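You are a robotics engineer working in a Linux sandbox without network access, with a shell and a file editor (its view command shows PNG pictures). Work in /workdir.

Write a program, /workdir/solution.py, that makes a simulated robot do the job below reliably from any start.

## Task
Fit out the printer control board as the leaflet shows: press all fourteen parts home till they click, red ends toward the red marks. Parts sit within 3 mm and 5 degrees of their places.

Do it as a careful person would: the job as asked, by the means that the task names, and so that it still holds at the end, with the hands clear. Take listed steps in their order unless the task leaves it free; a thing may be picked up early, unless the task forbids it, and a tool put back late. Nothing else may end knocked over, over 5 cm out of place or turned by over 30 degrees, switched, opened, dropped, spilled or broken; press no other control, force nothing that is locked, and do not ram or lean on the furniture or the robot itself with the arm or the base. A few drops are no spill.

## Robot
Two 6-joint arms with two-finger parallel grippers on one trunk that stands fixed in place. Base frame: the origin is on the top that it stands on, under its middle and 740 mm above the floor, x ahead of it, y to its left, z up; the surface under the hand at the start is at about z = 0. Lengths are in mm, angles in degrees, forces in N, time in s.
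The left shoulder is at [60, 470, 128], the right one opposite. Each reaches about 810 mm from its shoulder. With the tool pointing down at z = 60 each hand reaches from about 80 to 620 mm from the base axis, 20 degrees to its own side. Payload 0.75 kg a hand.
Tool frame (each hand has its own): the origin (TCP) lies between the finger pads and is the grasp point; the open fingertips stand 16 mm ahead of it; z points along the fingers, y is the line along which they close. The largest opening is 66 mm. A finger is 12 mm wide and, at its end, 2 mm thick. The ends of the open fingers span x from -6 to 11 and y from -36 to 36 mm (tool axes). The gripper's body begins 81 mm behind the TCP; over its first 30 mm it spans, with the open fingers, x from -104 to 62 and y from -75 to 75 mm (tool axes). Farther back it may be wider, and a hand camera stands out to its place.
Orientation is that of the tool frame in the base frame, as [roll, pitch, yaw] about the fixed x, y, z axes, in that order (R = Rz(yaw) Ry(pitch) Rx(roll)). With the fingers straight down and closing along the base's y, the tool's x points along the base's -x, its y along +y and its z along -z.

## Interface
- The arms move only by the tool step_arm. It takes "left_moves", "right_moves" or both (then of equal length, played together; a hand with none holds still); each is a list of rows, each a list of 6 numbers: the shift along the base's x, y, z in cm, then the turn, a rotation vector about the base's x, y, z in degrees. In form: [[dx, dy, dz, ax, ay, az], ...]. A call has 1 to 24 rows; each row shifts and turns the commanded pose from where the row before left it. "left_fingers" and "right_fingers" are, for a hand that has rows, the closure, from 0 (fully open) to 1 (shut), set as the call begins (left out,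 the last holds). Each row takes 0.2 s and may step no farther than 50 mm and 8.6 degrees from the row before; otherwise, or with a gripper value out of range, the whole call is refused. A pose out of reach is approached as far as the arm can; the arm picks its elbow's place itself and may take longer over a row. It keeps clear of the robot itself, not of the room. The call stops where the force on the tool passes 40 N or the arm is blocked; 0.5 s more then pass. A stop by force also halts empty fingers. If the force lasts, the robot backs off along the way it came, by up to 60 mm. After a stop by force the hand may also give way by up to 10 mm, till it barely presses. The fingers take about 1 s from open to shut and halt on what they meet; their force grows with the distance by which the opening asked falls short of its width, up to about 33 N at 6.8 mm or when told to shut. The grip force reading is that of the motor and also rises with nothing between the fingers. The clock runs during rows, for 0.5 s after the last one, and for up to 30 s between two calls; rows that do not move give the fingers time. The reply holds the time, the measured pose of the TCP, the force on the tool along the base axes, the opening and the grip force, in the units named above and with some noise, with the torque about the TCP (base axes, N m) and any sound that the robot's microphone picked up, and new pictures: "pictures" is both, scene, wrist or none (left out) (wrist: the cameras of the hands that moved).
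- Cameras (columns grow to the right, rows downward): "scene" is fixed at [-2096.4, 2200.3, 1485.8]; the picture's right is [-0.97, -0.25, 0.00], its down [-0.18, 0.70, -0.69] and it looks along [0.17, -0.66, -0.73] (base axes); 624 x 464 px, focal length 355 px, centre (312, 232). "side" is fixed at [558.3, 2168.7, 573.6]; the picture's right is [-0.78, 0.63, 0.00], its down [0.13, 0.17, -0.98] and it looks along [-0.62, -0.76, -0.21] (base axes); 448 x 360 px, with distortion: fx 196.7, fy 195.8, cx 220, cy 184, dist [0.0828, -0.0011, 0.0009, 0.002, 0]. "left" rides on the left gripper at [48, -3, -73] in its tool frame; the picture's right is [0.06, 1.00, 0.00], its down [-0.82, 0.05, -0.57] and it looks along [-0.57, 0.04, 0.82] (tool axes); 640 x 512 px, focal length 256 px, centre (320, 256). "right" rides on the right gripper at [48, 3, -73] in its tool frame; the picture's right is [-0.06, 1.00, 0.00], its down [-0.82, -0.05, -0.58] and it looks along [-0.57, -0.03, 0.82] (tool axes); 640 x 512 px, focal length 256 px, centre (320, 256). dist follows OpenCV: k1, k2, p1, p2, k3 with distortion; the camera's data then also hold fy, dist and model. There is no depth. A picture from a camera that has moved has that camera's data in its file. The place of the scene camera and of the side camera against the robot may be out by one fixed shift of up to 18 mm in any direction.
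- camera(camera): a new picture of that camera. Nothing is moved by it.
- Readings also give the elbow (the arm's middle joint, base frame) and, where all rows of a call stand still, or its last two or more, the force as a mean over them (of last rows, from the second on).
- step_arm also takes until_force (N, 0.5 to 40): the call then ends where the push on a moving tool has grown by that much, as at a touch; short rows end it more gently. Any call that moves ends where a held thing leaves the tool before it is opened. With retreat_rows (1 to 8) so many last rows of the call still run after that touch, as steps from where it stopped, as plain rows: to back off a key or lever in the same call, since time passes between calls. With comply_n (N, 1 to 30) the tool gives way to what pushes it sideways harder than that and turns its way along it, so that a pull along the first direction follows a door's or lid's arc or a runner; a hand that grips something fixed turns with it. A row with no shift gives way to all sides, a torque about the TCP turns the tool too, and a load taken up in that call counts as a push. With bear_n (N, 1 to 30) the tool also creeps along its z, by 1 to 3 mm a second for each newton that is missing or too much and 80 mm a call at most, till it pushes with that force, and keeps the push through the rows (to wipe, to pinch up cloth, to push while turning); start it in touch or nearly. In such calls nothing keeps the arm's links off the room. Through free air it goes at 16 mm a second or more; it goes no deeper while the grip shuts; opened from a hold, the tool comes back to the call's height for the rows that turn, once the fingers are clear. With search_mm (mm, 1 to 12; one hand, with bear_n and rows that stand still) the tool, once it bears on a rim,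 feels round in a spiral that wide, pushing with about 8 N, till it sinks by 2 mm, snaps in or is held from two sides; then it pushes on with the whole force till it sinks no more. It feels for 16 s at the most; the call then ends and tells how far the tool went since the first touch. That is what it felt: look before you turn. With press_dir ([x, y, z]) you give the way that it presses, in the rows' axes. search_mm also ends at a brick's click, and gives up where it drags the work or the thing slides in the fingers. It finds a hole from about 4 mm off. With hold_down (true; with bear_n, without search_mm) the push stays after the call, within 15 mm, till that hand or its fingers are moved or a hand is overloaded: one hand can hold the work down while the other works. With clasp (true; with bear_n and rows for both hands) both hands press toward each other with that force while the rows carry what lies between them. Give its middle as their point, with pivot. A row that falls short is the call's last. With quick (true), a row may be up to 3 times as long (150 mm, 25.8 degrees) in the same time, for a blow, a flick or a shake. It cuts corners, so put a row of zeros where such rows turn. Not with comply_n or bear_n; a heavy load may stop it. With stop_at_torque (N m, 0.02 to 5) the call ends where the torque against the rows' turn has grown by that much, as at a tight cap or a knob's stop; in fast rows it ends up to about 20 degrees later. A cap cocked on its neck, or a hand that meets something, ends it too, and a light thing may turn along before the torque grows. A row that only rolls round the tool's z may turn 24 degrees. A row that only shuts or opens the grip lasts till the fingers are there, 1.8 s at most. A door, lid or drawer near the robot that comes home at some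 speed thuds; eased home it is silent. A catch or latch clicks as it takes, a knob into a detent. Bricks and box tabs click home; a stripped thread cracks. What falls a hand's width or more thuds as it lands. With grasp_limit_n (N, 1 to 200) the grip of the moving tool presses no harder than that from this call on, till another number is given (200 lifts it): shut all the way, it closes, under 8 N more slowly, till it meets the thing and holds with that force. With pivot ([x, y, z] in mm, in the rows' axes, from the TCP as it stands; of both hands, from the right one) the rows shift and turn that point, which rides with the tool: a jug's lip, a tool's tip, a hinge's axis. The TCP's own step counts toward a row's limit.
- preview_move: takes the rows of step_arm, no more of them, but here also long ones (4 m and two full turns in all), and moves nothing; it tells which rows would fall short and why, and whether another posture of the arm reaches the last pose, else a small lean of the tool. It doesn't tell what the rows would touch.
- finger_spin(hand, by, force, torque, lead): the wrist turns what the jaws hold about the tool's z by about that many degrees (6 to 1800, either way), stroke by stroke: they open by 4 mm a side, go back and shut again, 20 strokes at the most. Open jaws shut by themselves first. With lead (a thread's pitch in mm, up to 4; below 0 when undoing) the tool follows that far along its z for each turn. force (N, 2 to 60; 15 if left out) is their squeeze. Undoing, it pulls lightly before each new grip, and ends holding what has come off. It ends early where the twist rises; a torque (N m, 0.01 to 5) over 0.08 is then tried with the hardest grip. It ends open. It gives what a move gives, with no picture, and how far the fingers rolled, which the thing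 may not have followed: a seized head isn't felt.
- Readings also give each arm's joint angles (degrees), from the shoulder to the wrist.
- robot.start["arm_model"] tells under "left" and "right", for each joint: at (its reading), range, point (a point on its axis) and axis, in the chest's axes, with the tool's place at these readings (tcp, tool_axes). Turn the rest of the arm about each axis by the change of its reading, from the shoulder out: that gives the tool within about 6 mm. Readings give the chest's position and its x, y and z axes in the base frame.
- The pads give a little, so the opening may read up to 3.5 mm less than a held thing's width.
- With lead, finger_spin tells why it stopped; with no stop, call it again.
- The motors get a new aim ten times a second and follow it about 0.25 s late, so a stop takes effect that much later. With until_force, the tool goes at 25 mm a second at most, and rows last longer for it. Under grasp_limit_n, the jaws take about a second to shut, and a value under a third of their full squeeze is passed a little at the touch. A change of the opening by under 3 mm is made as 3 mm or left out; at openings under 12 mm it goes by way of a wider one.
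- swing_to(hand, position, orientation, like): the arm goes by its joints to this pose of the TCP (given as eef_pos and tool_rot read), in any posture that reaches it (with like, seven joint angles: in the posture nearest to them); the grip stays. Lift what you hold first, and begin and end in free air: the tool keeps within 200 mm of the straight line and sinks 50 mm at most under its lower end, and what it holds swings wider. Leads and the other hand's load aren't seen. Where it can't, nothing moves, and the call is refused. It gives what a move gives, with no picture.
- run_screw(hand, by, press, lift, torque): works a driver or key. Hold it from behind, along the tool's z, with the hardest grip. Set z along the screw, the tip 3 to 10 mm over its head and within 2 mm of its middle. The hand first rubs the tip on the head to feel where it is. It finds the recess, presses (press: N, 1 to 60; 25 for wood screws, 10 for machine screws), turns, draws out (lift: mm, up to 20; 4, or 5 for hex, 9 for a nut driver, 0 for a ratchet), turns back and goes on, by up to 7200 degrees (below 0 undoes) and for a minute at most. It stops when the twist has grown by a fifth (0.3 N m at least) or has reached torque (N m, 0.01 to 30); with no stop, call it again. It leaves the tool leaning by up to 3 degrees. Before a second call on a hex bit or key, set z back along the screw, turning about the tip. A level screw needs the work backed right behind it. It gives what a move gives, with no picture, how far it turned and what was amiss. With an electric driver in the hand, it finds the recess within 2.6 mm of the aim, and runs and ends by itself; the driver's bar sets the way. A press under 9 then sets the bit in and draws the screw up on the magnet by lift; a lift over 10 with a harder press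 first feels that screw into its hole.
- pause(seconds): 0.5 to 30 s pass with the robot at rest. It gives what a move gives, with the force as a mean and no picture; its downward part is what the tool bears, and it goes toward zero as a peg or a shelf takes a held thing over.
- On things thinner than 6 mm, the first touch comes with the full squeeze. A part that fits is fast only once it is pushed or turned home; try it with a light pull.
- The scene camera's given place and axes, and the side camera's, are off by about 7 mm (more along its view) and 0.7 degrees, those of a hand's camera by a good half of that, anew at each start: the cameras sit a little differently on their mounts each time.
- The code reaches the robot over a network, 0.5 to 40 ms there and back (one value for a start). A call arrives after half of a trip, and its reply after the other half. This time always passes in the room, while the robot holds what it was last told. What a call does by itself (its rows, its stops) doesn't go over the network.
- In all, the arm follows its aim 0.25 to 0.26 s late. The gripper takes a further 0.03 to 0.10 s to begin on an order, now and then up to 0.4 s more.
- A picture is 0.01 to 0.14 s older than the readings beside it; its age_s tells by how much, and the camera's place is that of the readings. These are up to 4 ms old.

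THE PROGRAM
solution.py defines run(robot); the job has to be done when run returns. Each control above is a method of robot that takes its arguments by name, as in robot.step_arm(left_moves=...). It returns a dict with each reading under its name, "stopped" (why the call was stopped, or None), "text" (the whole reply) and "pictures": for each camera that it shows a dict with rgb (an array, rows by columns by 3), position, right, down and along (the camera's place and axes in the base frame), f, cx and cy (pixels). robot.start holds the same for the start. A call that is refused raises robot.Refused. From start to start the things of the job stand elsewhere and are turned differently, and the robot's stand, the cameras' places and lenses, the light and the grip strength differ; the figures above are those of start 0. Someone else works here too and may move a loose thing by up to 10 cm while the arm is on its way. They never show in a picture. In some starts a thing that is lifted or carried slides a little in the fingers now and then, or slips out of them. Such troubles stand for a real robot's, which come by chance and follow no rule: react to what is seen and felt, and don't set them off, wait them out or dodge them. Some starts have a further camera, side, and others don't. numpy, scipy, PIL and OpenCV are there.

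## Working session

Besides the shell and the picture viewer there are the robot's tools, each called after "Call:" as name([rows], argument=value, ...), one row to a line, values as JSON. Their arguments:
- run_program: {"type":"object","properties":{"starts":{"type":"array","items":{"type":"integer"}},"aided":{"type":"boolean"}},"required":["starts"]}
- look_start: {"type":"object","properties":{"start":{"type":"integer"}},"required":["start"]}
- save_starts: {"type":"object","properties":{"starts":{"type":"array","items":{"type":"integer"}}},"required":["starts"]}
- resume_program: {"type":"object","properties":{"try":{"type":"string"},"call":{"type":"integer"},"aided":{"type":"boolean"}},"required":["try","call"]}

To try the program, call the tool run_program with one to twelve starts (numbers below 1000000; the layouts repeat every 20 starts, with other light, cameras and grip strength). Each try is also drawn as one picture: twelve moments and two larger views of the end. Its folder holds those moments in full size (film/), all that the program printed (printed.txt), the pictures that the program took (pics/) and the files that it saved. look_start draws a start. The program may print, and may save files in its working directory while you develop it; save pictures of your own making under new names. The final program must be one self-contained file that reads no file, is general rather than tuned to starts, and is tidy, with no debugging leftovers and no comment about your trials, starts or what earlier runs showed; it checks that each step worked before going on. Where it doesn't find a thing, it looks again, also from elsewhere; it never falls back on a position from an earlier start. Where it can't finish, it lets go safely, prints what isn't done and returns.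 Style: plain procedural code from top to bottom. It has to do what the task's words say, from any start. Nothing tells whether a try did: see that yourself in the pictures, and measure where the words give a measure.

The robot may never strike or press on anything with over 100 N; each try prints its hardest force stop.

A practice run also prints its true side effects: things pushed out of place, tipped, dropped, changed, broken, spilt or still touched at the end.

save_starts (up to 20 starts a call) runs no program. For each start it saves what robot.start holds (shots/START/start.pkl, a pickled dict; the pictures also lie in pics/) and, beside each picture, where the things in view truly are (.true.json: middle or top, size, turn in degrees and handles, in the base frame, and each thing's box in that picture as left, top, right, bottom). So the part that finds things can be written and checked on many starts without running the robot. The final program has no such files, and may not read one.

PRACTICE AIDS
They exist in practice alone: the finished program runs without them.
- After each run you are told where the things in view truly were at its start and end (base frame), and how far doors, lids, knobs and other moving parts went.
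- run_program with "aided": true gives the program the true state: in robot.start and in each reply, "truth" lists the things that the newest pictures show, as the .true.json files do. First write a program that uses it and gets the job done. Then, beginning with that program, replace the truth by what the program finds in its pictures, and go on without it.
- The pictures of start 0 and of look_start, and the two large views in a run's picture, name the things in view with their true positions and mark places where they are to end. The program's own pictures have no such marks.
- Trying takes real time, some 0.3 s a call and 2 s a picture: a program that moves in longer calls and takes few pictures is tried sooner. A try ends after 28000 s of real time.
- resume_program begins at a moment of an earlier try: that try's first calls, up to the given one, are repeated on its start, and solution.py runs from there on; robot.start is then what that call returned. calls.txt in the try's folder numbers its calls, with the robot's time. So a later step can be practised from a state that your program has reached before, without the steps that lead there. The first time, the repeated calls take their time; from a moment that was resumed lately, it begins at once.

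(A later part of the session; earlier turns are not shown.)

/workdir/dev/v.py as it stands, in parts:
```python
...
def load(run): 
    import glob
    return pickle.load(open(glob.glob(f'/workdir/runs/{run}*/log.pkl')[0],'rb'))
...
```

Call:
run_program(starts=[230,231,232,233,234,235,236,237,238,239])

```text
start 230: the program ran to its end; ended at 1127 s after 356 calls; force stops 0; side effects: none; picture: runs/039_start230/film.png
truly, at the start (base frame, mm): stepper driver middle [296.0, 223.0, 14.0], turned -79.0 degrees; stepper driver middle [462.0, 175.0, 14.0], turned -78.0 degrees; stepper driver middle [417.0, 294.0, 14.0], turned 90.0 degrees; stepper driver middle [435.0, 22.0, 14.0], turned 10.0 degrees; plug-in relay middle [259.0, 284.0, 17.0], turned 172.0 degrees; yellow fuse middle [248.0, -202.0, 4.0], turned -123.0 degrees; plug-in relay middle [432.0, -24.0, 17.0], turned -67.0 degrees; terminal block middle [216.0, 66.0, 14.0], turned -41.0 degrees; terminal block middle [235.0, 105.0, 14.0], turned 53.0 degrees; display module middle [378.0, 197.0, 10.0], turned -179.0 degrees; menu knob middle [219.0, -2.0, 10.0], turned 72.0 degrees; leaflet middle [605.0, 51.0, 133.0], turned -89.0 degrees; scrap tray middle [350.0, 383.0, 13.0], turned -90.0 degrees; new gear middle [215.0, 453.0, 9.0], turned -90.0 degrees
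truly, at the end (base frame, mm): stepper driver middle [379.0, 47.0, 34.0], turned -90.0 degrees; stepper driver middle [379.0, 123.0, 34.0], turned -90.0 degrees; stepper driver middle [379.0, 9.0, 34.0], turned -90.0 degrees; stepper driver middle [379.0, 85.0, 34.0], turned -90.0 degrees; red fuse middle [341.0, 127.0, 31.0], turned 91.0 degrees; plug-in relay middle [335.0, 90.0, 37.0], turned -90.0 degrees; yellow fuse middle [307.0, 127.0, 31.0], turned -92.0 degrees; plug-in relay middle [303.0, 90.0, 37.0], turned -90.0 degrees; terminal block middle [309.0, -36.0, 33.0], turned -90.0 degrees; terminal block middle [347.0, -36.0, 33.0], turned 90.0 degrees; terminal block middle [385.0, -36.0, 33.0], turned -90.0 degrees; processor module middle [343.0, 22.0, 28.0], turned -90.0 degrees; display module middle [303.0, 40.0, 29.0], turned -90.0 degrees; menu knob middle [303.0, -4.0, 37.0], turned 85.0 degrees; leaflet middle [605.0, 51.0, 133.0], turned -89.0 degrees; scrap tray middle [350.0, 383.0, 13.0], turned -90.0 degrees
All fourteen parts clicked home and show in their sockets.

start 231: the program ran to its end; ended at 1012 s after 313 calls; force stops 0; side effects: none; picture: runs/039_start231/film.png
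truly, at the start (base frame, mm): stepper driver middle [435.0, -64.0, 14.0], turned 142.0 degrees; stepper driver middle [444.0, 358.0, 14.0], turned -51.0 degrees; stepper driver middle [170.0, -83.0, 12.0], turned -178.0 degrees; stepper driver middle [481.0, 173.0, 14.0], turned -56.0 degrees; red fuse middle [482.0, 121.0, 5.0], turned -53.0 degrees; plug-in relay middle [141.0, 120.0, 15.0], turned 149.0 degrees; yellow fuse middle [215.0, 237.0, 5.0], turned -19.0 degrees; plug-in relay middle [244.0, -12.0, 17.0], turned -175.0 degrees; terminal block middle [438.0, -238.0, 12.0], turned -13.0 degrees; terminal block middle [328.0, -81.0, 14.0], turned 65.0 degrees; terminal block middle [404.0, 215.0, 14.0], turned 65.0 degrees; processor module middle [335.0, 224.0, 9.0], turned -16.0 degrees; display module middle [139.0, -151.0, 8.0], turned 174.0 degrees; menu knob middle [464.0, 13.0, 10.0], turned -37.0 degrees; scrap tray middle [350.0, 383.0, 13.0], turned -90.0 degrees; leaflet middle [619.0, 48.0, 133.0], turned -90.0 degrees
truly, at the end (base frame, mm): stepper driver middle [379.0, 123.0, 34.0], turned -89.0 degrees; stepper driver middle [379.0, 46.0, 34.0], turned -90.0 degrees; stepper driver middle [379.0, 9.0, 34.0], turned -90.0 degrees; stepper driver middle [379.0, 84.0, 34.0], turned -90.0 degrees; red fuse middle [341.0, 127.0, 31.0], turned -90.0 degrees; plug-in relay middle [335.0, 90.0, 37.0], turned -90.0 degrees; yellow fuse middle [307.0, 128.0, 31.0], turned -90.0 degrees; plug-in relay middle [303.0, 90.0, 37.0], turned -90.0 degrees; terminal block middle [385.0, -37.0, 33.0], turned -90.0 degrees; terminal block middle [309.0, -37.0, 33.0], turned 90.0 degrees; terminal block middle [347.0, -36.0, 33.0], turned 90.0 degrees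; processor module middle [343.0, 22.0, 29.0], turned -89.0 degrees; display module middle [303.0, 40.0, 30.0], turned -90.0 degrees; menu knob middle [303.0, -5.0, 37.0], turned -41.0 degrees; leaflet middle [619.0, 48.0, 133.0], turned -90.0 degrees; scrap tray middle [350.0, 383.0, 13.0], turned -90.0 degrees
All fourteen parts clicked home and show in their sockets.

start 232: the program ran to its end; ended at 1125 s after 331 calls; force stops 0; side effects: none; picture: runs/039_start232/film.png
truly, at the start (base frame, mm): stepper driver middle [354.0, -75.0, 14.0], turned 90.0 degrees; stepper driver middle [301.0, 192.0, 14.0], turned 7.0 degrees; stepper driver middle [259.0, 297.0, 14.0], turned 61.0 degrees; stepper driver middle [461.0, 179.0, 14.0], turned 117.0 degrees; red fuse middle [306.0, -237.0, 3.0], turned 96.0 degrees; plug-in relay middle [256.0, -68.0, 17.0], turned -156.0 degrees; plug-in relay middle [378.0, 185.0, 17.0], turned -96.0 degrees; terminal block middle [213.0, -215.0, 12.0], turned 14.0 degrees; leaflet middle [605.0, 10.0, 133.0], turned -91.0 degrees; scrap tray middle [350.0, 383.0, 13.0], turned -90.0 degrees
truly, at the end (base frame, mm): stepper driver middle [379.0, 9.0, 34.0], turned -90.0 degrees; stepper driver middle [379.0, 85.0, 34.0], turned -90.0 degrees; stepper driver middle [379.0, 47.0, 34.0], turned -90.0 degrees; stepper driver middle [379.0, 123.0, 34.0], turned -90.0 degrees; red fuse middle [341.0, 128.0, 31.0], turned 90.0 degrees; plug-in relay middle [335.0, 90.0, 37.0], turned -90.0 degrees; yellow fuse middle [307.0, 128.0, 31.0], turned -89.0 degrees; plug-in relay middle [303.0, 90.0, 37.0], turned -90.0 degrees; terminal block middle [347.0, -36.0, 33.0], turned -90.0 degrees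; terminal block middle [385.0, -36.0, 33.0], turned -90.0 degrees; terminal block middle [309.0, -36.0, 33.0], turned 90.0 degrees; processor module middle [343.0, 21.0, 29.0], turned -90.0 degrees; display module middle [303.0, 40.0, 29.0], turned -90.0 degrees; menu knob middle [303.0, -4.0, 37.0], turned -69.0 degrees; leaflet middle [605.0, 10.0, 133.0], turned -91.0 degrees; scrap tray middle [350.0, 383.0, 13.0], turned -90.0 degrees
All fourteen parts clicked home and show in their sockets.

start 233: the program ran to its end; ended at 1169 s after 391 calls; force stops 0; side effects: none; picture: runs/039_start233/film.png
truly, at the start (base frame, mm): stepper driver middle [433.0, -87.0, 14.0], turned -128.0 degrees; stepper driver middle [459.0, 169.0, 14.0], turned -19.0 degrees; red fuse middle [231.0, -251.0, 5.0], turned -35.0 degrees; plug-in relay middle [337.0, -286.0, 13.0], turned -146.0 degrees; yellow fuse middle [483.0, -135.0, 5.0], turned -152.0 degrees; plug-in relay middle [476.0, 80.0, 17.0], turned 92.0 degrees; terminal block middle [336.0, -419.0, 7.0], turned 155.0 degrees; processor module middle [449.0, -15.0, 9.0], turned 25.0 degrees; display module middle [374.0, -12.0, 10.0], turned 172.0 degrees; menu knob middle [250.0, 17.0, 10.0], turned 25.0 degrees; scrap tray middle [350.0, 183.0, 13.0], turned -90.0 degrees; leaflet middle [620.0, -155.0, 133.0], turned -91.0 degrees; worn gear middle [405.0, 338.0, 9.0], turned -90.0 degrees; leaflet middle [619.0, 368.0, 133.0], turned -90.0 degrees
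truly, at the end (base frame, mm): stepper driver middle [379.0, -115.0, 34.0], turned -90.0 degrees; stepper driver middle [379.0, -77.0, 34.0], turned -90.0 degrees; stepper driver middle [379.0, -192.0, 34.0], turned -90.0 degrees; stepper driver middle [379.0, -154.0, 34.0], turned -90.0 degrees; red fuse middle [341.0, -73.0, 31.0], turned 91.0 degrees; plug-in relay middle [335.0, -111.0, 37.0], turned 90.0 degrees; yellow fuse middle [307.0, -73.0, 31.0], turned 90.0 degrees; plug-in relay middle [303.0, -111.0, 37.0], turned 90.0 degrees; terminal block middle [347.0, -237.0, 33.0], turned 90.0 degrees; terminal block middle [309.0, -236.0, 33.0], turned 90.0 degrees; terminal block middle [385.0, -237.0, 33.0], turned -90.0 degrees; processor module middle [343.0, -178.0, 28.0], turned -90.0 degrees; display module middle [303.0, -160.0, 29.0], turned -90.0 degrees; menu knob middle [303.0, -204.0, 37.0], turned 27.0 degrees; cooling fan middle [380.0, 488.0, 7.0], turned -90.0 degrees; leaflet middle [620.0, -155.0, 133.0], turned -91.0 degrees
All fourteen parts clicked home and show in their sockets.

start 234: the program ran to its end; ended at 1165 s after 374 calls; force stops 0; side effects: none; picture: runs/039_start234/film.png
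truly, at the start (base frame, mm): stepper driver middle [431.0, -134.0, 14.0], turned 9.0 degrees; stepper driver middle [330.0, 130.0, 14.0], turned -68.0 degrees; stepper driver middle [381.0, -177.0, 14.0], turned 80.0 degrees; stepper driver middle [168.0, -94.0, 12.0], turned 112.0 degrees; red fuse middle [134.0, 54.0, 3.0], turned -113.0 degrees; plug-in relay middle [227.0, -130.0, 17.0], turned -6.0 degrees; yellow fuse middle [469.0, -15.0, 5.0], turned -132.0 degrees; plug-in relay middle [405.0, 93.0, 17.0], turned 142.0 degrees; terminal block middle [413.0, -285.0, 14.0], turned -38.0 degrees; terminal block middle [210.0, -92.0, 14.0], turned -97.0 degrees; terminal block middle [258.0, -219.0, 12.0], turned 86.0 degrees; processor module middle [100.0, -142.0, 7.0], turned -104.0 degrees; display module middle [330.0, 80.0, 10.0], turned -8.0 degrees; menu knob middle [247.0, 87.0, 10.0], turned -149.0 degrees; scrap tray middle [350.0, 283.0, 13.0], turned -90.0 degrees; leaflet middle [622.0, 26.0, 133.0], turned -90.0 degrees
truly, at the end (base frame, mm): stepper driver middle [379.0, 22.0, 34.0], turned -90.0 degrees; stepper driver middle [379.0, -92.0, 34.0], turned -90.0 degrees; stepper driver middle [379.0, -16.0, 34.0], turned -90.0 degrees; stepper driver middle [379.0, -53.0, 34.0], turned -90.0 degrees; red fuse middle [341.0, 27.0, 31.0], turned 90.0 degrees; plug-in relay middle [335.0, -10.0, 37.0], turned -90.0 degrees; yellow fuse middle [307.0, 27.0, 31.0], turned 89.0 degrees; plug-in relay middle [303.0, -10.0, 37.0], turned -89.0 degrees; terminal block middle [347.0, -137.0, 33.0], turned -90.0 degrees; terminal block middle [385.0, -136.0, 33.0], turned -90.0 degrees; terminal block middle [309.0, -137.0, 33.0], turned -90.0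 degrees; processor module middle [343.0, -78.0, 29.0], turned -90.0 degrees; display module middle [303.0, -61.0, 29.0], turned -90.0 degrees; menu knob middle [303.0, -105.0, 37.0], turned -161.0 degrees; leaflet middle [622.0, 26.0, 133.0], turned -90.0 degrees; scrap tray middle [350.0, 283.0, 13.0], turned -90.0 degrees
All fourteen parts clicked home and show in their sockets.

start 235: the program ran to its end; ended at 1098 s after 340 calls; force stops 0; side effects: none; picture: runs/039_start235/film.png
truly, at the start (base frame, mm): stepper driver middle [378.0, 158.0, 14.0], turned -79.0 degrees; stepper driver middle [218.0, 133.0, 14.0], turned 33.0 degrees; stepper driver middle [322.0, 165.0, 14.0], turned 67.0 degrees; stepper driver middle [257.0, 135.0, 14.0], turned -179.0 degrees; red fuse middle [210.0, -29.0, 5.0], turned -3.0 degrees; plug-in relay middle [442.0, 252.0, 17.0], turned -57.0 degrees; yellow fuse middle [181.0, 40.0, 3.0], turned -99.0 degrees; plug-in relay middle [248.0, -62.0, 17.0], turned -60.0 degrees; terminal block middle [164.0, -294.0, 12.0], turned -3.0 degrees; terminal block middle [231.0, 30.0, 14.0], turned 58.0 degrees; processor module middle [442.0, -60.0, 9.0], turned -173.0 degrees; scrap tray middle [350.0, 283.0, 13.0], turned -90.0 degrees; worn gear middle [405.0, 438.0, 9.0], turned -90.0 degrees; leaflet middle [619.0, 468.0, 133.0], turned -90.0 degrees; leaflet middle [619.0, -52.0, 133.0], turned -90.0 degrees; cooling fan middle [380.0, 588.0, 7.0], turned -90.0 degrees
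truly, at the end (base frame, mm): stepper driver middle [379.0, -15.0, 34.0], turned -90.0 degrees; stepper driver middle [379.0, -54.0, 34.0], turned -90.0 degrees; stepper driver middle [379.0, 23.0, 34.0], turned -90.0 degrees; stepper driver middle [379.0, -91.0, 34.0], turned -90.0 degrees; red fuse middle [341.0, 28.0, 31.0], turned 91.0 degrees; plug-in relay middle [303.0, -10.0, 37.0], turned -90.0 degrees; yellow fuse middle [307.0, 27.0, 31.0], turned 90.0 degrees; plug-in relay middle [335.0, -11.0, 37.0], turned -90.0 degrees; terminal block middle [347.0, -137.0, 33.0], turned -90.0 degrees; terminal block middle [309.0, -137.0, 33.0], turned -90.0 degrees; terminal block middle [385.0, -136.0, 33.0], turned -90.0 degrees; processor module middle [343.0, -78.0, 29.0], turned -90.0 degrees; display module middle [303.0, -61.0, 30.0], turned -90.0 degrees; menu knob middle [303.0, -104.0, 37.0], turned -156.0 degrees; new gear middle [215.0, 352.0, 9.0], turned -90.0 degrees; scrap tray middle [350.0, 283.0, 13.0], turned -90.0 degrees
All fourteen parts clicked home and show in their sockets.

start 236: the program ran to its end; ended at 1180 s after 354 calls; force stops 0; side effects: none; picture: runs/039_start236/film.png
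truly, at the start (base frame, mm): stepper driver middle [504.0, 180.0, 12.0], turned -40.0 degrees; stepper driver middle [319.0, 79.0, 14.0], turned -78.0 degrees; stepper driver middle [251.0, 25.0, 14.0], turned 96.0 degrees; plug-in relay middle [424.0, 182.0, 17.0], turned 159.0 degrees; yellow fuse middle [281.0, -180.0, 5.0], turned -5.0 degrees; plug-in relay middle [389.0, 94.0, 17.0], turned 156.0 degrees; terminal block middle [465.0, 45.0, 14.0], turned 169.0 degrees; display module middle [442.0, -161.0, 10.0], turned 18.0 degrees; menu knob middle [286.0, 136.0, 10.0], turned 127.0 degrees; scrap tray middle [350.0, 283.0, 13.0], turned -90.0 degrees; leaflet middle [611.0, -130.0, 133.0], turned -90.0 degrees; worn gear middle [405.0, 438.0, 9.0], turned -90.0 degrees
truly, at the end (base frame, mm): stepper driver middle [379.0, 23.0, 34.0], turned -90.0 degrees; stepper driver middle [379.0, -91.0, 34.0], turned -90.0 degrees; stepper driver middle [379.0, -15.0, 34.0], turned -90.0 degrees; stepper driver middle [379.0, -53.0, 34.0], turned -90.0 degrees; red fuse middle [341.0, 28.0, 31.0], turned 91.0 degrees; plug-in relay middle [303.0, -10.0, 37.0], turned -90.0 degrees; yellow fuse middle [307.0, 27.0, 31.0], turned 90.0 degrees; plug-in relay middle [335.0, -10.0, 37.0], turned -90.0 degrees; terminal block middle [385.0, -136.0, 33.0], turned -90.0 degrees; terminal block middle [347.0, -136.0, 33.0], turned 89.0 degrees; terminal block middle [309.0, -136.0, 33.0], turned -90.0 degrees; processor module middle [343.0, -78.0, 28.0], turned -90.0 degrees; display module middle [303.0, -60.0, 29.0], turned -90.0 degrees; menu knob middle [303.0, -104.0, 37.0], turned 136.0 degrees; scrap tray middle [350.0, 283.0, 13.0], turned -90.0 degrees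; cooling fan middle [380.0, 588.0, 7.0], turned -90.0 degrees
All fourteen parts clicked home and show in their sockets.

start 237: the program ran to its end; ended at 1202 s after 386 calls; force stops 0; side effects: none; picture: runs/039_start237/film.png
truly, at the start (base frame, mm): stepper driver middle [241.0, 70.0, 14.0], turned 120.0 degrees; stepper driver middle [312.0, 161.0, 14.0], turned -97.0 degrees; stepper driver middle [473.0, 72.0, 14.0], turned -113.0 degrees; stepper driver middle [453.0, -109.0, 14.0], turned -72.0 degrees; yellow fuse middle [449.0, -61.0, 5.0], turned -148.0 degrees; terminal block middle [389.0, -139.0, 9.0], turned 42.0 degrees; terminal block middle [230.0, -119.0, 14.0], turned -141.0 degrees; terminal block middle [322.0, -253.0, 12.0], turned -114.0 degrees; menu knob middle [248.0, 144.0, 10.0], turned -132.0 degrees; scrap tray middle [350.0, 333.0, 13.0], turned -90.0 degrees; leaflet middle [608.0, -3.0, 133.0], turned -91.0 degrees; new gear middle [215.0, 403.0, 9.0], turned -90.0 degrees; worn gear middle [405.0, 488.0, 9.0], turned -90.0 degrees
truly, at the end (base frame, mm): stepper driver middle [379.0, -41.0, 34.0], turned -90.0 degrees; stepper driver middle [379.0, 35.0, 34.0], turned -90.0 degrees; stepper driver middle [379.0, 73.0, 34.0], turned -90.0 degrees; stepper driver middle [379.0, -3.0, 34.0], turned -89.0 degrees; red fuse middle [341.0, 77.0, 31.0], turned 90.0 degrees; plug-in relay middle [335.0, 40.0, 37.0], turned 89.0 degrees; yellow fuse middle [307.0, 77.0, 31.0], turned -90.0 degrees; plug-in relay middle [303.0, 40.0, 37.0], turned 90.0 degrees; terminal block middle [309.0, -86.0, 33.0], turned 92.0 degrees; terminal block middle [347.0, -86.0, 33.0], turned 90.0 degrees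; terminal block middle [385.0, -86.0, 33.0], turned -90.0 degrees; processor module middle [343.0, -28.0, 29.0], turned -90.0 degrees; display module middle [303.0, -11.0, 30.0], turned -90.0 degrees; menu knob middle [303.0, -54.0, 37.0], turned -125.0 degrees; scrap tray middle [350.0, 333.0, 13.0], turned -90.0 degrees; leaflet middle [608.0, -3.0, 133.0], turned -91.0 degrees
All fourteen parts clicked home and show in their sockets.

start 238: the program ran to its end; ended at 1268 s after 353 calls; force stops 0; side effects: none; picture: runs/039_start238/film.png
truly, at the start (base frame, mm): stepper driver middle [298.0, 220.0, 14.0], turned 107.0 degrees; stepper driver middle [381.0, 201.0, 14.0], turned 66.0 degrees; stepper driver middle [189.0, -119.0, 14.0], turned 103.0 degrees; stepper driver middle [383.0, 35.0, 14.0], turned -6.0 degrees; plug-in relay middle [185.0, -47.0, 17.0], turned 26.0 degrees; yellow fuse middle [422.0, -51.0, 5.0], turned -159.0 degrees; plug-in relay middle [403.0, 108.0, 17.0], turned -32.0 degrees; terminal block middle [162.0, 42.0, 14.0], turned 8.0 degrees; display module middle [190.0, -263.0, 8.0], turned -32.0 degrees; scrap tray middle [300.0, 333.0, 13.0], turned -90.0 degrees; leaflet middle [569.0, -2.0, 133.0], turned -90.0 degrees; worn gear middle [355.0, 487.0, 9.0], turned -90.0 degrees
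truly, at the end (base frame, mm): stepper driver middle [329.0, -4.0, 34.0], turned -90.0 degrees; stepper driver middle [329.0, 72.0, 34.0], turned -90.0 degrees; stepper driver middle [329.0, 34.0, 34.0], turned -90.0 degrees; stepper driver middle [329.0, -42.0, 34.0], turned -90.0 degrees; red fuse middle [291.0, 77.0, 31.0], turned -90.0 degrees; plug-in relay middle [285.0, 40.0, 37.0], turned 90.0 degrees; yellow fuse middle [257.0, 77.0, 31.0], turned -90.0 degrees; plug-in relay middle [253.0, 39.0, 37.0], turned 90.0 degrees; terminal block middle [297.0, -87.0, 33.0], turned 90.0 degrees; terminal block middle [259.0, -86.0, 33.0], turned -91.0 degrees; terminal block middle [335.0, -87.0, 33.0], turned -89.0 degrees; processor module middle [293.0, -28.0, 28.0], turned -90.0 degrees; display module middle [253.0, -10.0, 29.0], turned -90.0 degrees; menu knob middle [253.0, -55.0, 37.0], turned 92.0 degrees; leaflet middle [569.0, -2.0, 133.0], turned -90.0 degrees; scrap tray middle [300.0, 333.0, 13.0], turned -90.0 degrees
All fourteen parts clicked home and show in their sockets.

start 239: the program ran to its end; ended at 1306 s after 407 calls; force stops 0; side effects: none; picture: runs/039_start239/film.png
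truly, at the start (base frame, mm): stepper driver middle [428.0, -25.0, 14.0], turned -89.0 degrees; red fuse middle [480.0, -232.0, 5.0], turned 120.0 degrees; plug-in relay middle [446.0, -188.0, 17.0], turned 124.0 degrees; plug-in relay middle [363.0, -11.0, 10.0], turned 20.0 degrees; terminal block middle [455.0, -278.0, 14.0], turned 124.0 degrees; cooling fan middle [380.0, 488.0, 7.0], turned -90.0 degrees; worn gear middle [405.0, 338.0, 9.0], turned -90.0 degrees; leaflet middle [619.0, 368.0, 133.0], turned -90.0 degrees; leaflet middle [615.0, -182.0, 133.0], turned -88.0 degrees; scrap tray middle [350.0, 183.0, 13.0], turned -90.0 degrees
truly, at the end (base frame, mm): stepper driver middle [379.0, -154.0, 34.0], turned -90.0 degrees; stepper driver middle [379.0, -78.0, 34.0], turned -90.0 degrees; stepper driver middle [379.0, -116.0, 34.0], turned -90.0 degrees; stepper driver middle [379.0, -192.0, 34.0], turned -91.0 degrees; red fuse middle [341.0, -73.0, 31.0], turned 90.0 degrees; plug-in relay middle [335.0, -111.0, 37.0], turned 90.0 degrees; yellow fuse middle [307.0, -72.0, 31.0], turned 90.0 degrees; plug-in relay middle [303.0, -111.0, 37.0], turned 90.0 degrees; terminal block middle [347.0, -236.0, 33.0], turned 90.0 degrees; terminal block middle [309.0, -237.0, 33.0], turned -90.0 degrees; terminal block middle [385.0, -236.0, 33.0], turned 90.0 degrees; processor module middle [343.0, -178.0, 28.0], turned -90.0 degrees; display module middle [303.0, -160.0, 29.0], turned -90.0 degrees; menu knob middle [303.0, -204.0, 37.0], turned -11.0 degrees; leaflet middle [615.0, -182.0, 133.0], turned -88.0 degrees; scrap tray middle [350.0, 183.0, 13.0], turned -90.0 degrees
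All fourteen parts clicked home and show in their sockets.
```

Call:
run_program(starts=[240,241,242,243,244,245,246,247,248,249])

```text
start 240: the program ran to its end; ended at 1310 s after 399 calls; force stops 0; side effects: none; picture: runs/040_start240/film.png
truly, at the start (base frame, mm): stepper driver middle [238.0, 130.0, 14.0], turned -127.0 degrees; stepper driver middle [431.0, 158.0, 14.0], turned -162.0 degrees; stepper driver middle [467.0, -51.0, 14.0], turned -103.0 degrees; stepper driver middle [242.0, 254.0, 14.0], turned 36.0 degrees; red fuse middle [323.0, -194.0, 4.0], turned -13.0 degrees; plug-in relay middle [410.0, 279.0, 17.0], turned -4.0 degrees; plug-in relay middle [443.0, 115.0, 10.0], turned -60.0 degrees; terminal block middle [428.0, -181.0, 14.0], turned -18.0 degrees; processor module middle [260.0, -212.0, 8.0], turned -70.0 degrees; leaflet middle [602.0, 40.0, 133.0], turned -90.0 degrees; scrap tray middle [350.0, 383.0, 13.0], turned -90.0 degrees; new gear middle [215.0, 452.0, 9.0], turned -90.0 degrees
truly, at the end (base frame, mm): stepper driver middle [379.0, 9.0, 34.0], turned -90.0 degrees; stepper driver middle [379.0, 84.0, 34.0], turned -90.0 degrees; stepper driver middle [379.0, 122.0, 34.0], turned -91.0 degrees; stepper driver middle [379.0, 47.0, 34.0], turned -90.0 degrees; red fuse middle [341.0, 128.0, 31.0], turned 91.0 degrees; plug-in relay middle [335.0, 89.0, 37.0], turned 90.0 degrees; yellow fuse middle [307.0, 127.0, 31.0], turned 90.0 degrees; plug-in relay middle [303.0, 89.0, 37.0], turned -90.0 degrees; terminal block middle [385.0, -37.0, 33.0], turned 90.0 degrees; terminal block middle [309.0, -37.0, 33.0], turned -90.0 degrees; terminal block middle [347.0, -37.0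, 33.0], turned -90.0 degrees; processor module middle [343.0, 22.0, 28.0], turned -90.0 degrees; display module middle [303.0, 39.0, 30.0], turned -90.0 degrees; menu knob middle [303.0, -5.0, 37.0], turned 34.0 degrees; leaflet middle [602.0, 40.0, 133.0], turned -90.0 degrees; scrap tray middle [350.0, 383.0, 13.0], turned -90.0 degrees
All fourteen parts clicked home and show in their sockets.

start 241: the program ran to its end; ended at 1251 s after 371 calls; force stops 0; side effects: none; picture: runs/040_start241/film.png
truly, at the start (base frame, mm): stepper driver middle [486.0, 97.0, 12.0], turned 148.0 degrees; plug-in relay middle [383.0, 254.0, 17.0], turned 38.0 degrees; yellow fuse middle [483.0, -96.0, 5.0], turned 157.0 degrees; plug-in relay middle [294.0, 221.0, 17.0], turned -44.0 degrees; terminal block middle [505.0, 46.0, 9.0], turned -163.0 degrees; terminal block middle [472.0, -55.0, 14.0], turned 60.0 degrees; terminal block middle [282.0, -204.0, 12.0], turned 80.0 degrees; display module middle [243.0, 58.0, 10.0], turned 13.0 degrees; scrap tray middle [350.0, 383.0, 13.0], turned -90.0 degrees; new gear middle [215.0, 452.0, 9.0], turned -90.0 degrees; leaflet middle [617.0, 66.0, 133.0], turned -89.0 degrees; worn gear middle [405.0, 538.0, 9.0], turned -90.0 degrees
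truly, at the end (base frame, mm): stepper driver middle [379.0, 123.0, 34.0], turned -90.0 degrees; stepper driver middle [379.0, 9.0, 34.0], turned -90.0 degrees; stepper driver middle [379.0, 85.0, 34.0], turned -90.0 degrees; stepper driver middle [379.0, 47.0, 34.0], turned -90.0 degrees; red fuse middle [341.0, 128.0, 31.0], turned 90.0 degrees; plug-in relay middle [335.0, 90.0, 37.0], turned 90.0 degrees; yellow fuse middle [307.0, 127.0, 31.0], turned -90.0 degrees; plug-in relay middle [303.0, 90.0, 37.0], turned 90.0 degrees; terminal block middle [385.0, -37.0, 33.0], turned -89.0 degrees; terminal block middle [347.0, -37.0, 33.0], turned 90.0 degrees; terminal block middle [309.0, -37.0, 33.0], turned 90.0 degrees; processor module middle [343.0, 21.0, 28.0], turned -90.0 degrees; display module middle [303.0, 39.0, 29.0], turned -90.0 degrees; menu knob middle [303.0, -5.0, 37.0], turned -40.0 degrees; new gear middle [215.0, 452.0, 9.0], turned -90.0 degrees; scrap tray middle [350.0, 383.0, 13.0], turned -90.0 degrees
All fourteen parts clicked home and show in their sockets.

start 242: the program ran to its end; ended at 1126 s after 344 calls; force stops 0; side effects: none; picture: runs/040_start242/film.png
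truly, at the start (base frame, mm): stepper driver middle [406.0, 214.0, 14.0], turned 176.0 degrees; stepper driver middle [448.0, 201.0, 14.0], turned 53.0 degrees; stepper driver middle [360.0, 195.0, 14.0], turned 15.0 degrees; stepper driver middle [247.0, 192.0, 14.0], turned -36.0 degrees; plug-in relay middle [313.0, 212.0, 17.0], turned 33.0 degrees; yellow fuse middle [398.0, -236.0, 3.0], turned -3.0 degrees; terminal block middle [442.0, 162.0, 14.0], turned -125.0 degrees; display module middle [250.0, -231.0, 8.0], turned -96.0 degrees; leaflet middle [620.0, 73.0, 133.0], turned -89.0 degrees; scrap tray middle [350.0, 383.0, 13.0], turned -90.0 degrees
truly, at the end (base frame, mm): stepper driver middle [379.0, 46.0, 34.0], turned -90.0 degrees; stepper driver middle [379.0, 85.0, 34.0], turned -90.0 degrees; stepper driver middle [379.0, 122.0, 34.0], turned -90.0 degrees; stepper driver middle [379.0, 8.0, 34.0], turned -90.0 degrees; red fuse middle [341.0, 127.0, 31.0], turned 90.0 degrees; plug-in relay middle [335.0, 90.0, 37.0], turned 89.0 degrees; yellow fuse middle [307.0, 127.0, 31.0], turned 90.0 degrees; plug-in relay middle [303.0, 90.0, 37.0], turned -90.0 degrees; terminal block middle [309.0, -37.0, 33.0], turned -90.0 degrees; terminal block middle [385.0, -37.0, 33.0], turned 90.0 degrees; terminal block middle [347.0, -36.0, 33.0], turned -90.0 degrees; processor module middle [343.0, 21.0, 28.0], turned -90.0 degrees; display module middle [303.0, 40.0, 30.0], turned -90.0 degrees; menu knob middle [303.0, -4.0, 37.0], turned 73.0 degrees; leaflet middle [620.0, 73.0, 133.0], turned -89.0 degrees; scrap tray middle [350.0, 383.0, 13.0], turned -90.0 degrees
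All fourteen parts clicked home and show in their sockets.

start 243: the program ran to its end; ended at 1095 s after 332 calls; force stops 0; side effects: none; picture: runs/040_start243/film.png
truly, at the start (base frame, mm): stepper driver middle [292.0, 237.0, 14.0], turned -138.0 degrees; yellow fuse middle [350.0, -258.0, 3.0], turned 116.0 degrees; terminal block middle [452.0, -32.0, 14.0], turned 103.0 degrees; terminal block middle [492.0, -194.0, 12.0], turned -155.0 degrees; processor module middle [473.0, 231.0, 9.0], turned -70.0 degrees; display module middle [232.0, 43.0, 10.0], turned -148.0 degrees; menu knob middle [481.0, 136.0, 10.0], turned 130.0 degrees; scrap tray middle [350.0, 383.0, 13.0], turned -90.0 degrees; leaflet middle [619.0, 48.0, 133.0], turned -90.0 degrees; worn gear middle [405.0, 538.0, 9.0], turned -90.0 degrees
truly, at the end (base frame, mm): stepper driver middle [379.0, 123.0, 34.0], turned -90.0 degrees; stepper driver middle [379.0, 9.0, 34.0], turned -90.0 degrees; stepper driver middle [379.0, 85.0, 34.0], turned -90.0 degrees; stepper driver middle [379.0, 47.0, 34.0], turned -90.0 degrees; red fuse middle [341.0, 127.0, 31.0], turned -90.0 degrees; plug-in relay middle [335.0, 90.0, 37.0], turned 90.0 degrees; yellow fuse middle [307.0, 128.0, 31.0], turned -91.0 degrees; plug-in relay middle [303.0, 90.0, 37.0], turned 90.0 degrees; terminal block middle [309.0, -36.0, 33.0], turned 90.0 degrees; terminal block middle [347.0, -36.0, 33.0], turned 90.0 degrees; terminal block middle [385.0, -36.0, 33.0], turned 90.0 degrees; processor module middle [343.0, 21.0, 29.0], turned -90.0 degrees; display module middle [303.0, 40.0, 29.0], turned -90.0 degrees; menu knob middle [303.0, -4.0, 37.0], turned 129.0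 degrees; leaflet middle [619.0, 48.0, 133.0], turned -90.0 degrees; scrap tray middle [350.0, 383.0, 13.0], turned -90.0 degrees
All fourteen parts clicked home and show in their sockets.

start 244: the program ran to its end; ended at 1220 s after 354 calls; force stops 0; side effects: none; picture: runs/040_start244/film.png
truly, at the start (base frame, mm): stepper driver middle [245.0, 374.0, 14.0], turned -114.0 degrees; stepper driver middle [396.0, 249.0, 14.0], turned 38.0 degrees; stepper driver middle [468.0, -34.0, 14.0], turned -154.0 degrees; plug-in relay middle [318.0, 281.0, 17.0], turned 170.0 degrees; yellow fuse middle [412.0, -112.0, 8.0], turned -139.0 degrees; plug-in relay middle [407.0, 189.0, 17.0], turned 113.0 degrees; terminal block middle [293.0, -227.0, 12.0], turned -141.0 degrees; display module middle [458.0, 127.0, 10.0], turned -33.0 degrees; scrap tray middle [350.0, 383.0, 13.0], turned -90.0 degrees; leaflet middle [619.0, 48.0, 133.0], turned -90.0 degrees; new gear middle [215.0, 453.0, 9.0], turned -90.0 degrees
truly, at the end (base frame, mm): stepper driver middle [379.0, 9.0, 34.0], turned -90.0 degrees; stepper driver middle [379.0, 85.0, 34.0], turned -90.0 degrees; stepper driver middle [379.0, 47.0, 34.0], turned -90.0 degrees; stepper driver middle [379.0, 123.0, 34.0], turned -90.0 degrees; red fuse middle [341.0, 127.0, 31.0], turned -90.0 degrees; plug-in relay middle [303.0, 90.0, 37.0], turned -90.0 degrees; yellow fuse middle [307.0, 127.0, 31.0], turned -90.0 degrees; plug-in relay middle [335.0, 90.0, 37.0], turned 90.0 degrees; terminal block middle [347.0, -36.0, 33.0], turned -90.0 degrees; terminal block middle [309.0, -36.0, 33.0], turned 90.0 degrees; terminal block middle [385.0, -36.0, 33.0], turned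 90.0 degrees; processor module middle [343.0, 21.0, 29.0], turned -90.0 degrees; display module middle [303.0, 39.0, 29.0], turned -90.0 degrees; menu knob middle [303.0, -4.0, 37.0], turned 162.0 degrees; leaflet middle [619.0, 48.0, 133.0], turned -90.0 degrees; scrap tray middle [350.0, 383.0, 13.0], turned -90.0 degrees
All fourteen parts clicked home and show in their sockets.

start 245: the program ran to its end; ended at 1336 s after 429 calls; force stops 0; side effects: none; picture: runs/040_start245/film.png
truly, at the start (base frame, mm): stepper driver middle [150.0, -144.0, 12.0], turned 80.0 degrees; stepper driver middle [244.0, -141.0, 14.0], turned -144.0 degrees; stepper driver middle [414.0, 185.0, 14.0], turned -7.0 degrees; red fuse middle [411.0, -287.0, 5.0], turned 86.0 degrees; plug-in relay middle [432.0, 73.0, 17.0], turned -42.0 degrees; yellow fuse middle [209.0, -295.0, 4.0], turned -35.0 degrees; plug-in relay middle [135.0, -32.0, 15.0], turned 165.0 degrees; terminal block middle [148.0, 25.0, 9.0], turned -172.0 degrees; terminal block middle [342.0, -183.0, 14.0], turned 142.0 degrees; processor module middle [277.0, -322.0, 7.0], turned 48.0 degrees; display module middle [352.0, -308.0, 8.0], turned 86.0 degrees; menu knob middle [247.0, 68.0, 10.0], turned 62.0 degrees; worn gear middle [405.0, 438.0, 9.0], turned -90.0 degrees; cooling fan middle [380.0, 588.0, 7.0], turned -90.0 degrees; leaflet middle [619.0, 468.0, 133.0], turned -90.0 degrees; scrap tray middle [350.0, 283.0, 13.0], turned -90.0 degrees
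truly, at the end (base frame, mm): stepper driver middle [379.0, 23.0, 34.0], turned -92.0 degrees; stepper driver middle [379.0, -53.0, 34.0], turned -90.0 degrees; stepper driver middle [379.0, -15.0, 34.0], turned -90.0 degrees; stepper driver middle [379.0, -91.0, 34.0], turned -90.0 degrees; red fuse middle [341.0, 27.0, 31.0], turned 90.0 degrees; plug-in relay middle [303.0, -10.0, 37.0], turned 90.0 degrees; yellow fuse middle [307.0, 28.0, 31.0], turned 91.0 degrees; plug-in relay middle [335.0, -10.0, 37.0], turned 90.0 degrees; terminal block middle [347.0, -136.0, 33.0], turned 90.0 degrees; terminal block middle [309.0, -136.0, 33.0], turned 90.0 degrees; terminal block middle [385.0, -136.0, 33.0], turned -91.0 degrees; processor module middle [343.0, -78.0, 28.0], turned -90.0 degrees; display module middle [303.0, -60.0, 29.0], turned -90.0 degrees; menu knob middle [303.0, -104.0, 37.0], turned 69.0 degrees; scrap tray middle [350.0, 283.0, 13.0], turned -90.0 degrees; leaflet middle [619.0, -52.0, 133.0], turned -90.0 degrees
All fourteen parts clicked home and show in their sockets.

start 246: the program ran to its end; ended at 1152 s after 331 calls; force stops 0; side effects: none; picture: runs/040_start246/film.png
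truly, at the start (base frame, mm): stepper driver middle [225.0, 211.0, 14.0], turned -4.0 degrees; stepper driver middle [366.0, 128.0, 14.0], turned -137.0 degrees; stepper driver middle [212.0, 137.0, 14.0], turned -112.0 degrees; stepper driver middle [169.0, 205.0, 14.0], turned 9.0 degrees; red fuse middle [122.0, -135.0, 3.0], turned 67.0 degrees; plug-in relay middle [322.0, 126.0, 17.0], turned -53.0 degrees; yellow fuse middle [337.0, 176.0, 5.0], turned 139.0 degrees; plug-in relay middle [482.0, 248.0, 15.0], turned -123.0 degrees; terminal block middle [212.0, -173.0, 17.0], turned -109.0 degrees; terminal block middle [69.0, -130.0, 12.0], turned 176.0 degrees; terminal block middle [380.0, -2.0, 14.0], turned -171.0 degrees; processor module middle [87.0, 106.0, 7.0], turned 23.0 degrees; display module middle [140.0, 27.0, 10.0], turned -144.0 degrees; menu knob middle [418.0, -117.0, 10.0], turned 106.0 degrees; leaflet middle [564.0, -40.0, 133.0], turned -90.0 degrees; scrap tray middle [300.0, 333.0, 13.0], turned -90.0 degrees
truly, at the end (base frame, mm): stepper driver middle [329.0, -41.0, 34.0], turned -90.0 degrees; stepper driver middle [329.0, -3.0, 34.0], turned -90.0 degrees; stepper driver middle [329.0, 73.0, 34.0], turned -90.0 degrees; stepper driver middle [329.0, 35.0, 34.0], turned -90.0 degrees; red fuse middle [291.0, 77.0, 31.0], turned -91.0 degrees; plug-in relay middle [253.0, 40.0, 37.0], turned 90.0 degrees; yellow fuse middle [257.0, 77.0, 31.0], turned -92.0 degrees; plug-in relay middle [285.0, 40.0, 37.0], turned -90.0 degrees; terminal block middle [259.0, -86.0, 33.0], turned -90.0 degrees; terminal block middle [297.0, -86.0, 33.0], turned 90.0 degrees; terminal block middle [335.0, -86.0, 33.0], turned 90.0 degrees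; processor module middle [293.0, -28.0, 30.0], turned -90.0 degrees; display module middle [253.0, -10.0, 29.0], turned -90.0 degrees; menu knob middle [253.0, -54.0, 37.0], turned 109.0 degrees; leaflet middle [564.0, -40.0, 133.0], turned -90.0 degrees; scrap tray middle [300.0, 333.0, 13.0], turned -90.0 degrees
All fourteen parts clicked home and show in their sockets.

start 247: the program ran to its end; ended at 1074 s after 339 calls; force stops 0; side effects: none; picture: runs/040_start247/film.png
truly, at the start (base frame, mm): stepper driver middle [330.0, 320.0, 14.0], turned -46.0 degrees; stepper driver middle [255.0, 205.0, 14.0], turned -168.0 degrees; stepper driver middle [472.0, 261.0, 14.0], turned 4.0 degrees; red fuse middle [266.0, -150.0, 4.0], turned -108.0 degrees; plug-in relay middle [437.0, 191.0, 17.0], turned 36.0 degrees; yellow fuse middle [356.0, -146.0, 4.0], turned 53.0 degrees; plug-in relay middle [343.0, 224.0, 17.0], turned 79.0 degrees; terminal block middle [468.0, 99.0, 14.0], turned -142.0 degrees; terminal block middle [403.0, 249.0, 14.0], turned 111.0 degrees; display module middle [468.0, 24.0, 10.0], turned -65.0 degrees; scrap tray middle [350.0, 433.0, 13.0], turned -90.0 degrees; worn gear middle [405.0, 588.0, 9.0], turned -90.0 degrees; leaflet middle [619.0, 618.0, 133.0], turned -90.0 degrees; leaflet middle [616.0, 111.0, 133.0], turned -90.0 degrees; cooling fan middle [380.0, 738.0, 7.0], turned -90.0 degrees
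truly, at the end (base frame, mm): stepper driver middle [379.0, 173.0, 34.0], turned -90.0 degrees; stepper driver middle [379.0, 97.0, 34.0], turned -90.0 degrees; stepper driver middle [379.0, 59.0, 34.0], turned -89.0 degrees; stepper driver middle [379.0, 135.0, 34.0], turned -90.0 degrees; red fuse middle [341.0, 178.0, 31.0], turned -91.0 degrees; plug-in relay middle [335.0, 139.0, 37.0], turned 90.0 degrees; yellow fuse middle [307.0, 178.0, 31.0], turned 90.0 degrees; plug-in relay middle [303.0, 140.0, 37.0], turned 90.0 degrees; terminal block middle [385.0, 14.0, 33.0], turned -90.0 degrees; terminal block middle [347.0, 14.0, 33.0], turned 90.0 degrees; terminal block middle [309.0, 14.0, 33.0], turned 90.0 degrees; processor module middle [343.0, 71.0, 29.0], turned -91.0 degrees; display module middle [303.0, 89.0, 30.0], turned -90.0 degrees; menu knob middle [303.0, 46.0, 37.0], turned -76.0 degrees; leaflet middle [616.0, 111.0, 133.0], turned -90.0 degrees; scrap tray middle [350.0, 433.0, 13.0], turned -90.0 degrees
All fourteen parts clicked home and show in their sockets.

start 248: the program ran to its end; ended at 1136 s after 351 calls; force stops 0; side effects: none; picture: runs/040_start248/film.png
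truly, at the start (base frame, mm): stepper driver middle [516.0, 231.0, 12.0], turned 51.0 degrees; stepper driver middle [373.0, 190.0, 14.0], turned -156.0 degrees; stepper driver middle [248.0, 86.0, 14.0], turned -154.0 degrees; plug-in relay middle [339.0, 136.0, 10.0], turned -180.0 degrees; terminal block middle [311.0, -289.0, 12.0], turned 29.0 degrees; terminal block middle [463.0, -119.0, 14.0], turned 54.0 degrees; processor module middle [427.0, 233.0, 9.0], turned -106.0 degrees; display module middle [244.0, -62.0, 10.0], turned -20.0 degrees; scrap tray middle [350.0, 333.0, 13.0], turned -90.0 degrees; new gear middle [215.0, 402.0, 9.0], turned -90.0 degrees; leaflet middle [623.0, -20.0, 133.0], turned -90.0 degrees; worn gear middle [405.0, 487.0, 9.0], turned -90.0 degrees
truly, at the end (base frame, mm): stepper driver middle [379.0, -3.0, 34.0], turned -90.0 degrees; stepper driver middle [379.0, 35.0, 34.0], turned -90.0 degrees; stepper driver middle [379.0, 72.0, 34.0], turned -90.0 degrees; stepper driver middle [379.0, -41.0, 34.0], turned -90.0 degrees; red fuse middle [341.0, 78.0, 31.0], turned 90.0 degrees; plug-in relay middle [335.0, 40.0, 37.0], turned 89.0 degrees; yellow fuse middle [307.0, 78.0, 31.0], turned 90.0 degrees; plug-in relay middle [303.0, 39.0, 37.0], turned 90.0 degrees; terminal block middle [347.0, -87.0, 33.0], turned -90.0 degrees; terminal block middle [385.0, -87.0, 33.0], turned 90.0 degrees; terminal block middle [309.0, -87.0, 33.0], turned 89.0 degrees; processor module middle [343.0, -28.0, 28.0], turned -90.0 degrees; display module middle [303.0, -10.0, 29.0], turned -90.0 degrees; menu knob middle [303.0, -54.0, 37.0], turned 106.0 degrees; leaflet middle [623.0, -20.0, 133.0], turned -90.0 degrees;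 scrap tray middle [350.0, 333.0, 13.0], turned -90.0 degrees
All fourteen parts clicked home and show in their sockets.

start 249: the program ran to its end; ended at 1170 s after 340 calls; force stops 0; side effects: none; picture: runs/040_start249/film.png
truly, at the start (base frame, mm): stepper driver middle [317.0, 234.0, 14.0], turned 94.0 degrees; stepper driver middle [449.0, -90.0, 14.0], turned 114.0 degrees; red fuse middle [212.0, -186.0, 5.0], turned -60.0 degrees; yellow fuse middle [382.0, 208.0, 5.0], turned 100.0 degrees; plug-in relay middle [259.0, 108.0, 17.0], turned 122.0 degrees; terminal block middle [477.0, 96.0, 14.0], turned 138.0 degrees; terminal block middle [350.0, -223.0, 7.0], turned 177.0 degrees; terminal block middle [382.0, -168.0, 9.0], turned -12.0 degrees; processor module middle [224.0, 228.0, 9.0], turned -68.0 degrees; display module middle [278.0, -253.0, 8.0], turned 99.0 degrees; leaflet middle [621.0, 57.0, 133.0], turned -90.0 degrees; scrap tray middle [350.0, 383.0, 13.0], turned -90.0 degrees
truly, at the end (base frame, mm): stepper driver middle [379.0, 9.0, 34.0], turned -90.0 degrees; stepper driver middle [379.0, 47.0, 34.0], turned -90.0 degrees; stepper driver middle [379.0, 85.0, 34.0], turned -90.0 degrees; stepper driver middle [379.0, 123.0, 34.0], turned -90.0 degrees; red fuse middle [341.0, 128.0, 31.0], turned 90.0 degrees; plug-in relay middle [335.0, 90.0, 37.0], turned -90.0 degrees; yellow fuse middle [307.0, 127.0, 31.0], turned 90.0 degrees; plug-in relay middle [303.0, 90.0, 37.0], turned -90.0 degrees; terminal block middle [309.0, -36.0, 33.0], turned 90.0 degrees; terminal block middle [385.0, -36.0, 33.0], turned -89.0 degrees; terminal block middle [347.0, -36.0, 33.0], turned 90.0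 degrees; processor module middle [343.0, 22.0, 29.0], turned -90.0 degrees; display module middle [303.0, 40.0, 30.0], turned -90.0 degrees; menu knob middle [303.0, -4.0, 37.0], turned -56.0 degrees; scrap tray middle [350.0, 383.0, 13.0], turned -90.0 degrees; leaflet middle [621.0, 57.0, 133.0], turned -90.0 degrees
All fourteen parts clicked home and show in their sockets.
```

```bash
cd /workdir; python3 - <<'E'
import glob,os,cv2,numpy as np,json
ims=[]
for d in sorted(glob.glob('runs/039_*')+glob.glob('runs/040_*')):
    fs=sorted([f for f in glob.glob(d+'/pics/*.png') if 'scene' not in f and 'side' not in f],key=lambda f:int(os.path.basename(f).split('_')[0]))
    im=cv2.imread(fs[-1]); im=cv2.resize(im[:300,120:520],(360,270),interpolation=cv2.INTER_AREA); cv2.putText(im,d[-3:],(3,262),0,0.6,(0,255,255),2); ims.append(im)
    # sequence: L = low over the table, B = low over the board, . = high view
    seq=''
    ps=[json.load(open(f[:-3]+'json')) for f in fs]
    k=int(d[-3:])%20
    tips=[]
    for p in ps:
        R=np.array([p['right'],p['down'],p['along']]).T
        tips.append(np.array(p['position'])+R@np.array([0,-14,98.]))
    tips=np.array(tips)
    print(d[-3:],len(fs),''.join('l' if t[2]<22 else 'm' if t[2]<72 else '.' for t in tips[20:]))
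cv2.imwrite('/tmp/a.png',np.vstack([np.hstack(ims[i:i+5]) for i in range(0,20,5)]))
E
md5sum solution.py /tmp/solution_final_d.py; cmp solution.py runs/040_start249/solution.py && echo same; python3 -m pyflakes solution.py 2>&1 | head; grep -n -i -E "open\(|truth|pickle|start[ _]?[0-9]|debug|trial" solution.py | head
```

```text
230 125 .........mmmlmm.mmlmmmmmmlmm.mmlmmmmmlmm.mmmlmmmmlllm.mmlmm.mmlmmmmmmlmmm.mmlmmmmmlmmmmmlmmmmmlmm.mmmlmm.
231 127 ........mmmlmmmmmmlmm.mmmm.mmmlmmmmmlmmmmmlmmmmmlllmmmllmmmmlllm.mllmmmmmlmmmmmlmmmmmlmm.mmlmmmmmlmm.mmlmm.
232 132 .........mmllmmmmmlmmmmmlmmmmmmlmmmmmlmm..mmmlmmmmmlllmmmmlmmmmlllmmmllmmmmmlmmmmmmlmmmmllmmmmmlmmmmmlmmmmmlmm..
233 133 ........mmmlmm.mmlmmmmmlmmmmmlmmmmmlmmmmmlmmmmmlmmmmlllmmmllmmmmllmmmmmlmmmmmlmmmmmmmm.mmmlmmmmmlmmmmmlmmmmmlmm..
234 131 .........m.mmm.mlmmmmmlmmmmmlmmmmmmlmmmmmlmmmmmlmmmmllmmmmllmm..llmmmmllmmmmmlmmmmmlmm.mmlmmmmmlmmm.mlmmmmmlmm.
235 127 ........mmmlmmmmmlmmmmmlmmmmmlmmmmmlmmmmmlmm..mmmmmmmmlmmmmlllmm.mlmm.mmlmmmmmlmmm.mlmmmmmlmmmmmlmmmmmlmm..
236 141 .........mmmlmmmmmlmmmmmmlmmm.mmlmmmmmlmmm.mlmm......mmlmm.mllmmmmllmmmmllmmmmllmmm.mlmmmmmlmmmmmmlmm..mlmmm.mlmmm.mlmm..
237 135 ..........mmmlmmmmmlmm..mlmmmmmlmmmmmlmmmmmlmmmmllmmmmllmmmmlllmmmllmmm.mmlmmmmmlmmm.mmlmmmmmlmmmmmlmmmmmlmmmmmlmm.
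238 142 ........mmmlmm....mmmlmm.mmlmmmmmlmmmmmlmm.mmlmmmmllmmmm..m.mmllmmmmllmmmmlllmmmllmmm.mlmmmm.mlmmmmmlmmmmmlmmmmllmmmmmlmm.
239 152 ..........mmlmm.......mllmmmmmmlmmm.mlmm..mlmmmmmlmmmmmlmmmmllmmmmmlmmmmmmlmmmmllmm.mmlmmm.mlmmmmmlmmmmmlmmmmmlmmmmmlmmmmmlmmmmmlmm.
240 143 ...........mlmmmmmlmm.mmlmm..mlmm..mlmm..mlmmmmllmmm.llmmmmlllm.mmlmmm.mlmm..mlmmm.mmlmmmmmmmm.mm.mmmlmmmmmlmm..mlmmmmmlmm.
241 147 ........mmmlmmmmmlmm...mmmlmmmmmmlmmmmmlmmmmmlmmmmmlmmmmlllmmmmlmmmmlllmmmmlmmm.mlmmmm.mlmmm...mmmlmmmmmlmmmmllmmmmmlmmmmmlmm..
242 136 .........mmmlmmmmmlmmm.mlmm.mmlmmm.mlmm.mmlmmmmllmmm.llmmmmllmmmmllmm.mmlmmmmm.mlmmm..mmmmmm.mlmmmmmlmm..mlmmm.mmmm.
243 134 ........mmm.mm.mmmlmmmmmlmmmmmlmmmmmlmmmmmlmmmmmlmmmmlllmmmllmm.mlllm.mllmmmmmlmmmmmlmmmmmmlmmmmmlmmm.mlmmmmmlmm..
244 146 ........mm.mm..mmmlmmmmmmmmmlmmmmmlmm..mlmmmmmmlmmmmmlmmmmmlmmmmllmmmmllmmmmlllm.mmlmmmmmlmmmmmlmmmmmmlmmmmmlmmmmmlmmmmmlmmm..
245 147 ........mmmlmmmmmlmmmmmlmm.mmlmmmmmlmmm.mlm.mmllmmmmmlmmmmmllmmmmllmmmmmmlmmmmmmlmmmmmlmmm.mmm.mmmlmmmmmlmmmmmlmmmmmlmmmmmlmm..
246 131 .........mmllmm....mmllmmmmmlmmmmmlmmmmmlmmmmmlmmmmllmmmmllmmmmlllmmmllmmmmmlmmmmmlmmmmmlmmm.mlmmmmmlmmm.mmlmm.
247 127 ..........mmlmmmmmlmmmmmlmmmmmlmmmmmlmmmmmlmmmmlllmmmmlmmmmlllmmmllmm.mmlmm.mmlmmmmmlmmmmmlmmmmmlmmm.mlmm..
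248 133 ........mmmlmmmmmlmmmmmlmm.mmlmm.mmlmmm.mlm.mmmmmmmmmmmlmm.mlllmmmmlmm..mlmmm.mlmm.mmlm.mmmlmmmmmlmmmmmlmmmmmlmm.
249 137 .........mmmlmm.mmlmmmmmlmmmmmmlmmmmmlmmmm.mmm.mmmlmmmmlllm..mlmmm.lllm.mmlmmmmmlmmmmmmlmmmmmmlmmmmllmmmmllmmmmmlmm..
ab18e766588a3083984ad72631098e22  solution.py
ab18e766588a3083984ad72631098e22  /tmp/solution_final_d.py
same
python3.13: No module named pyflakes
```

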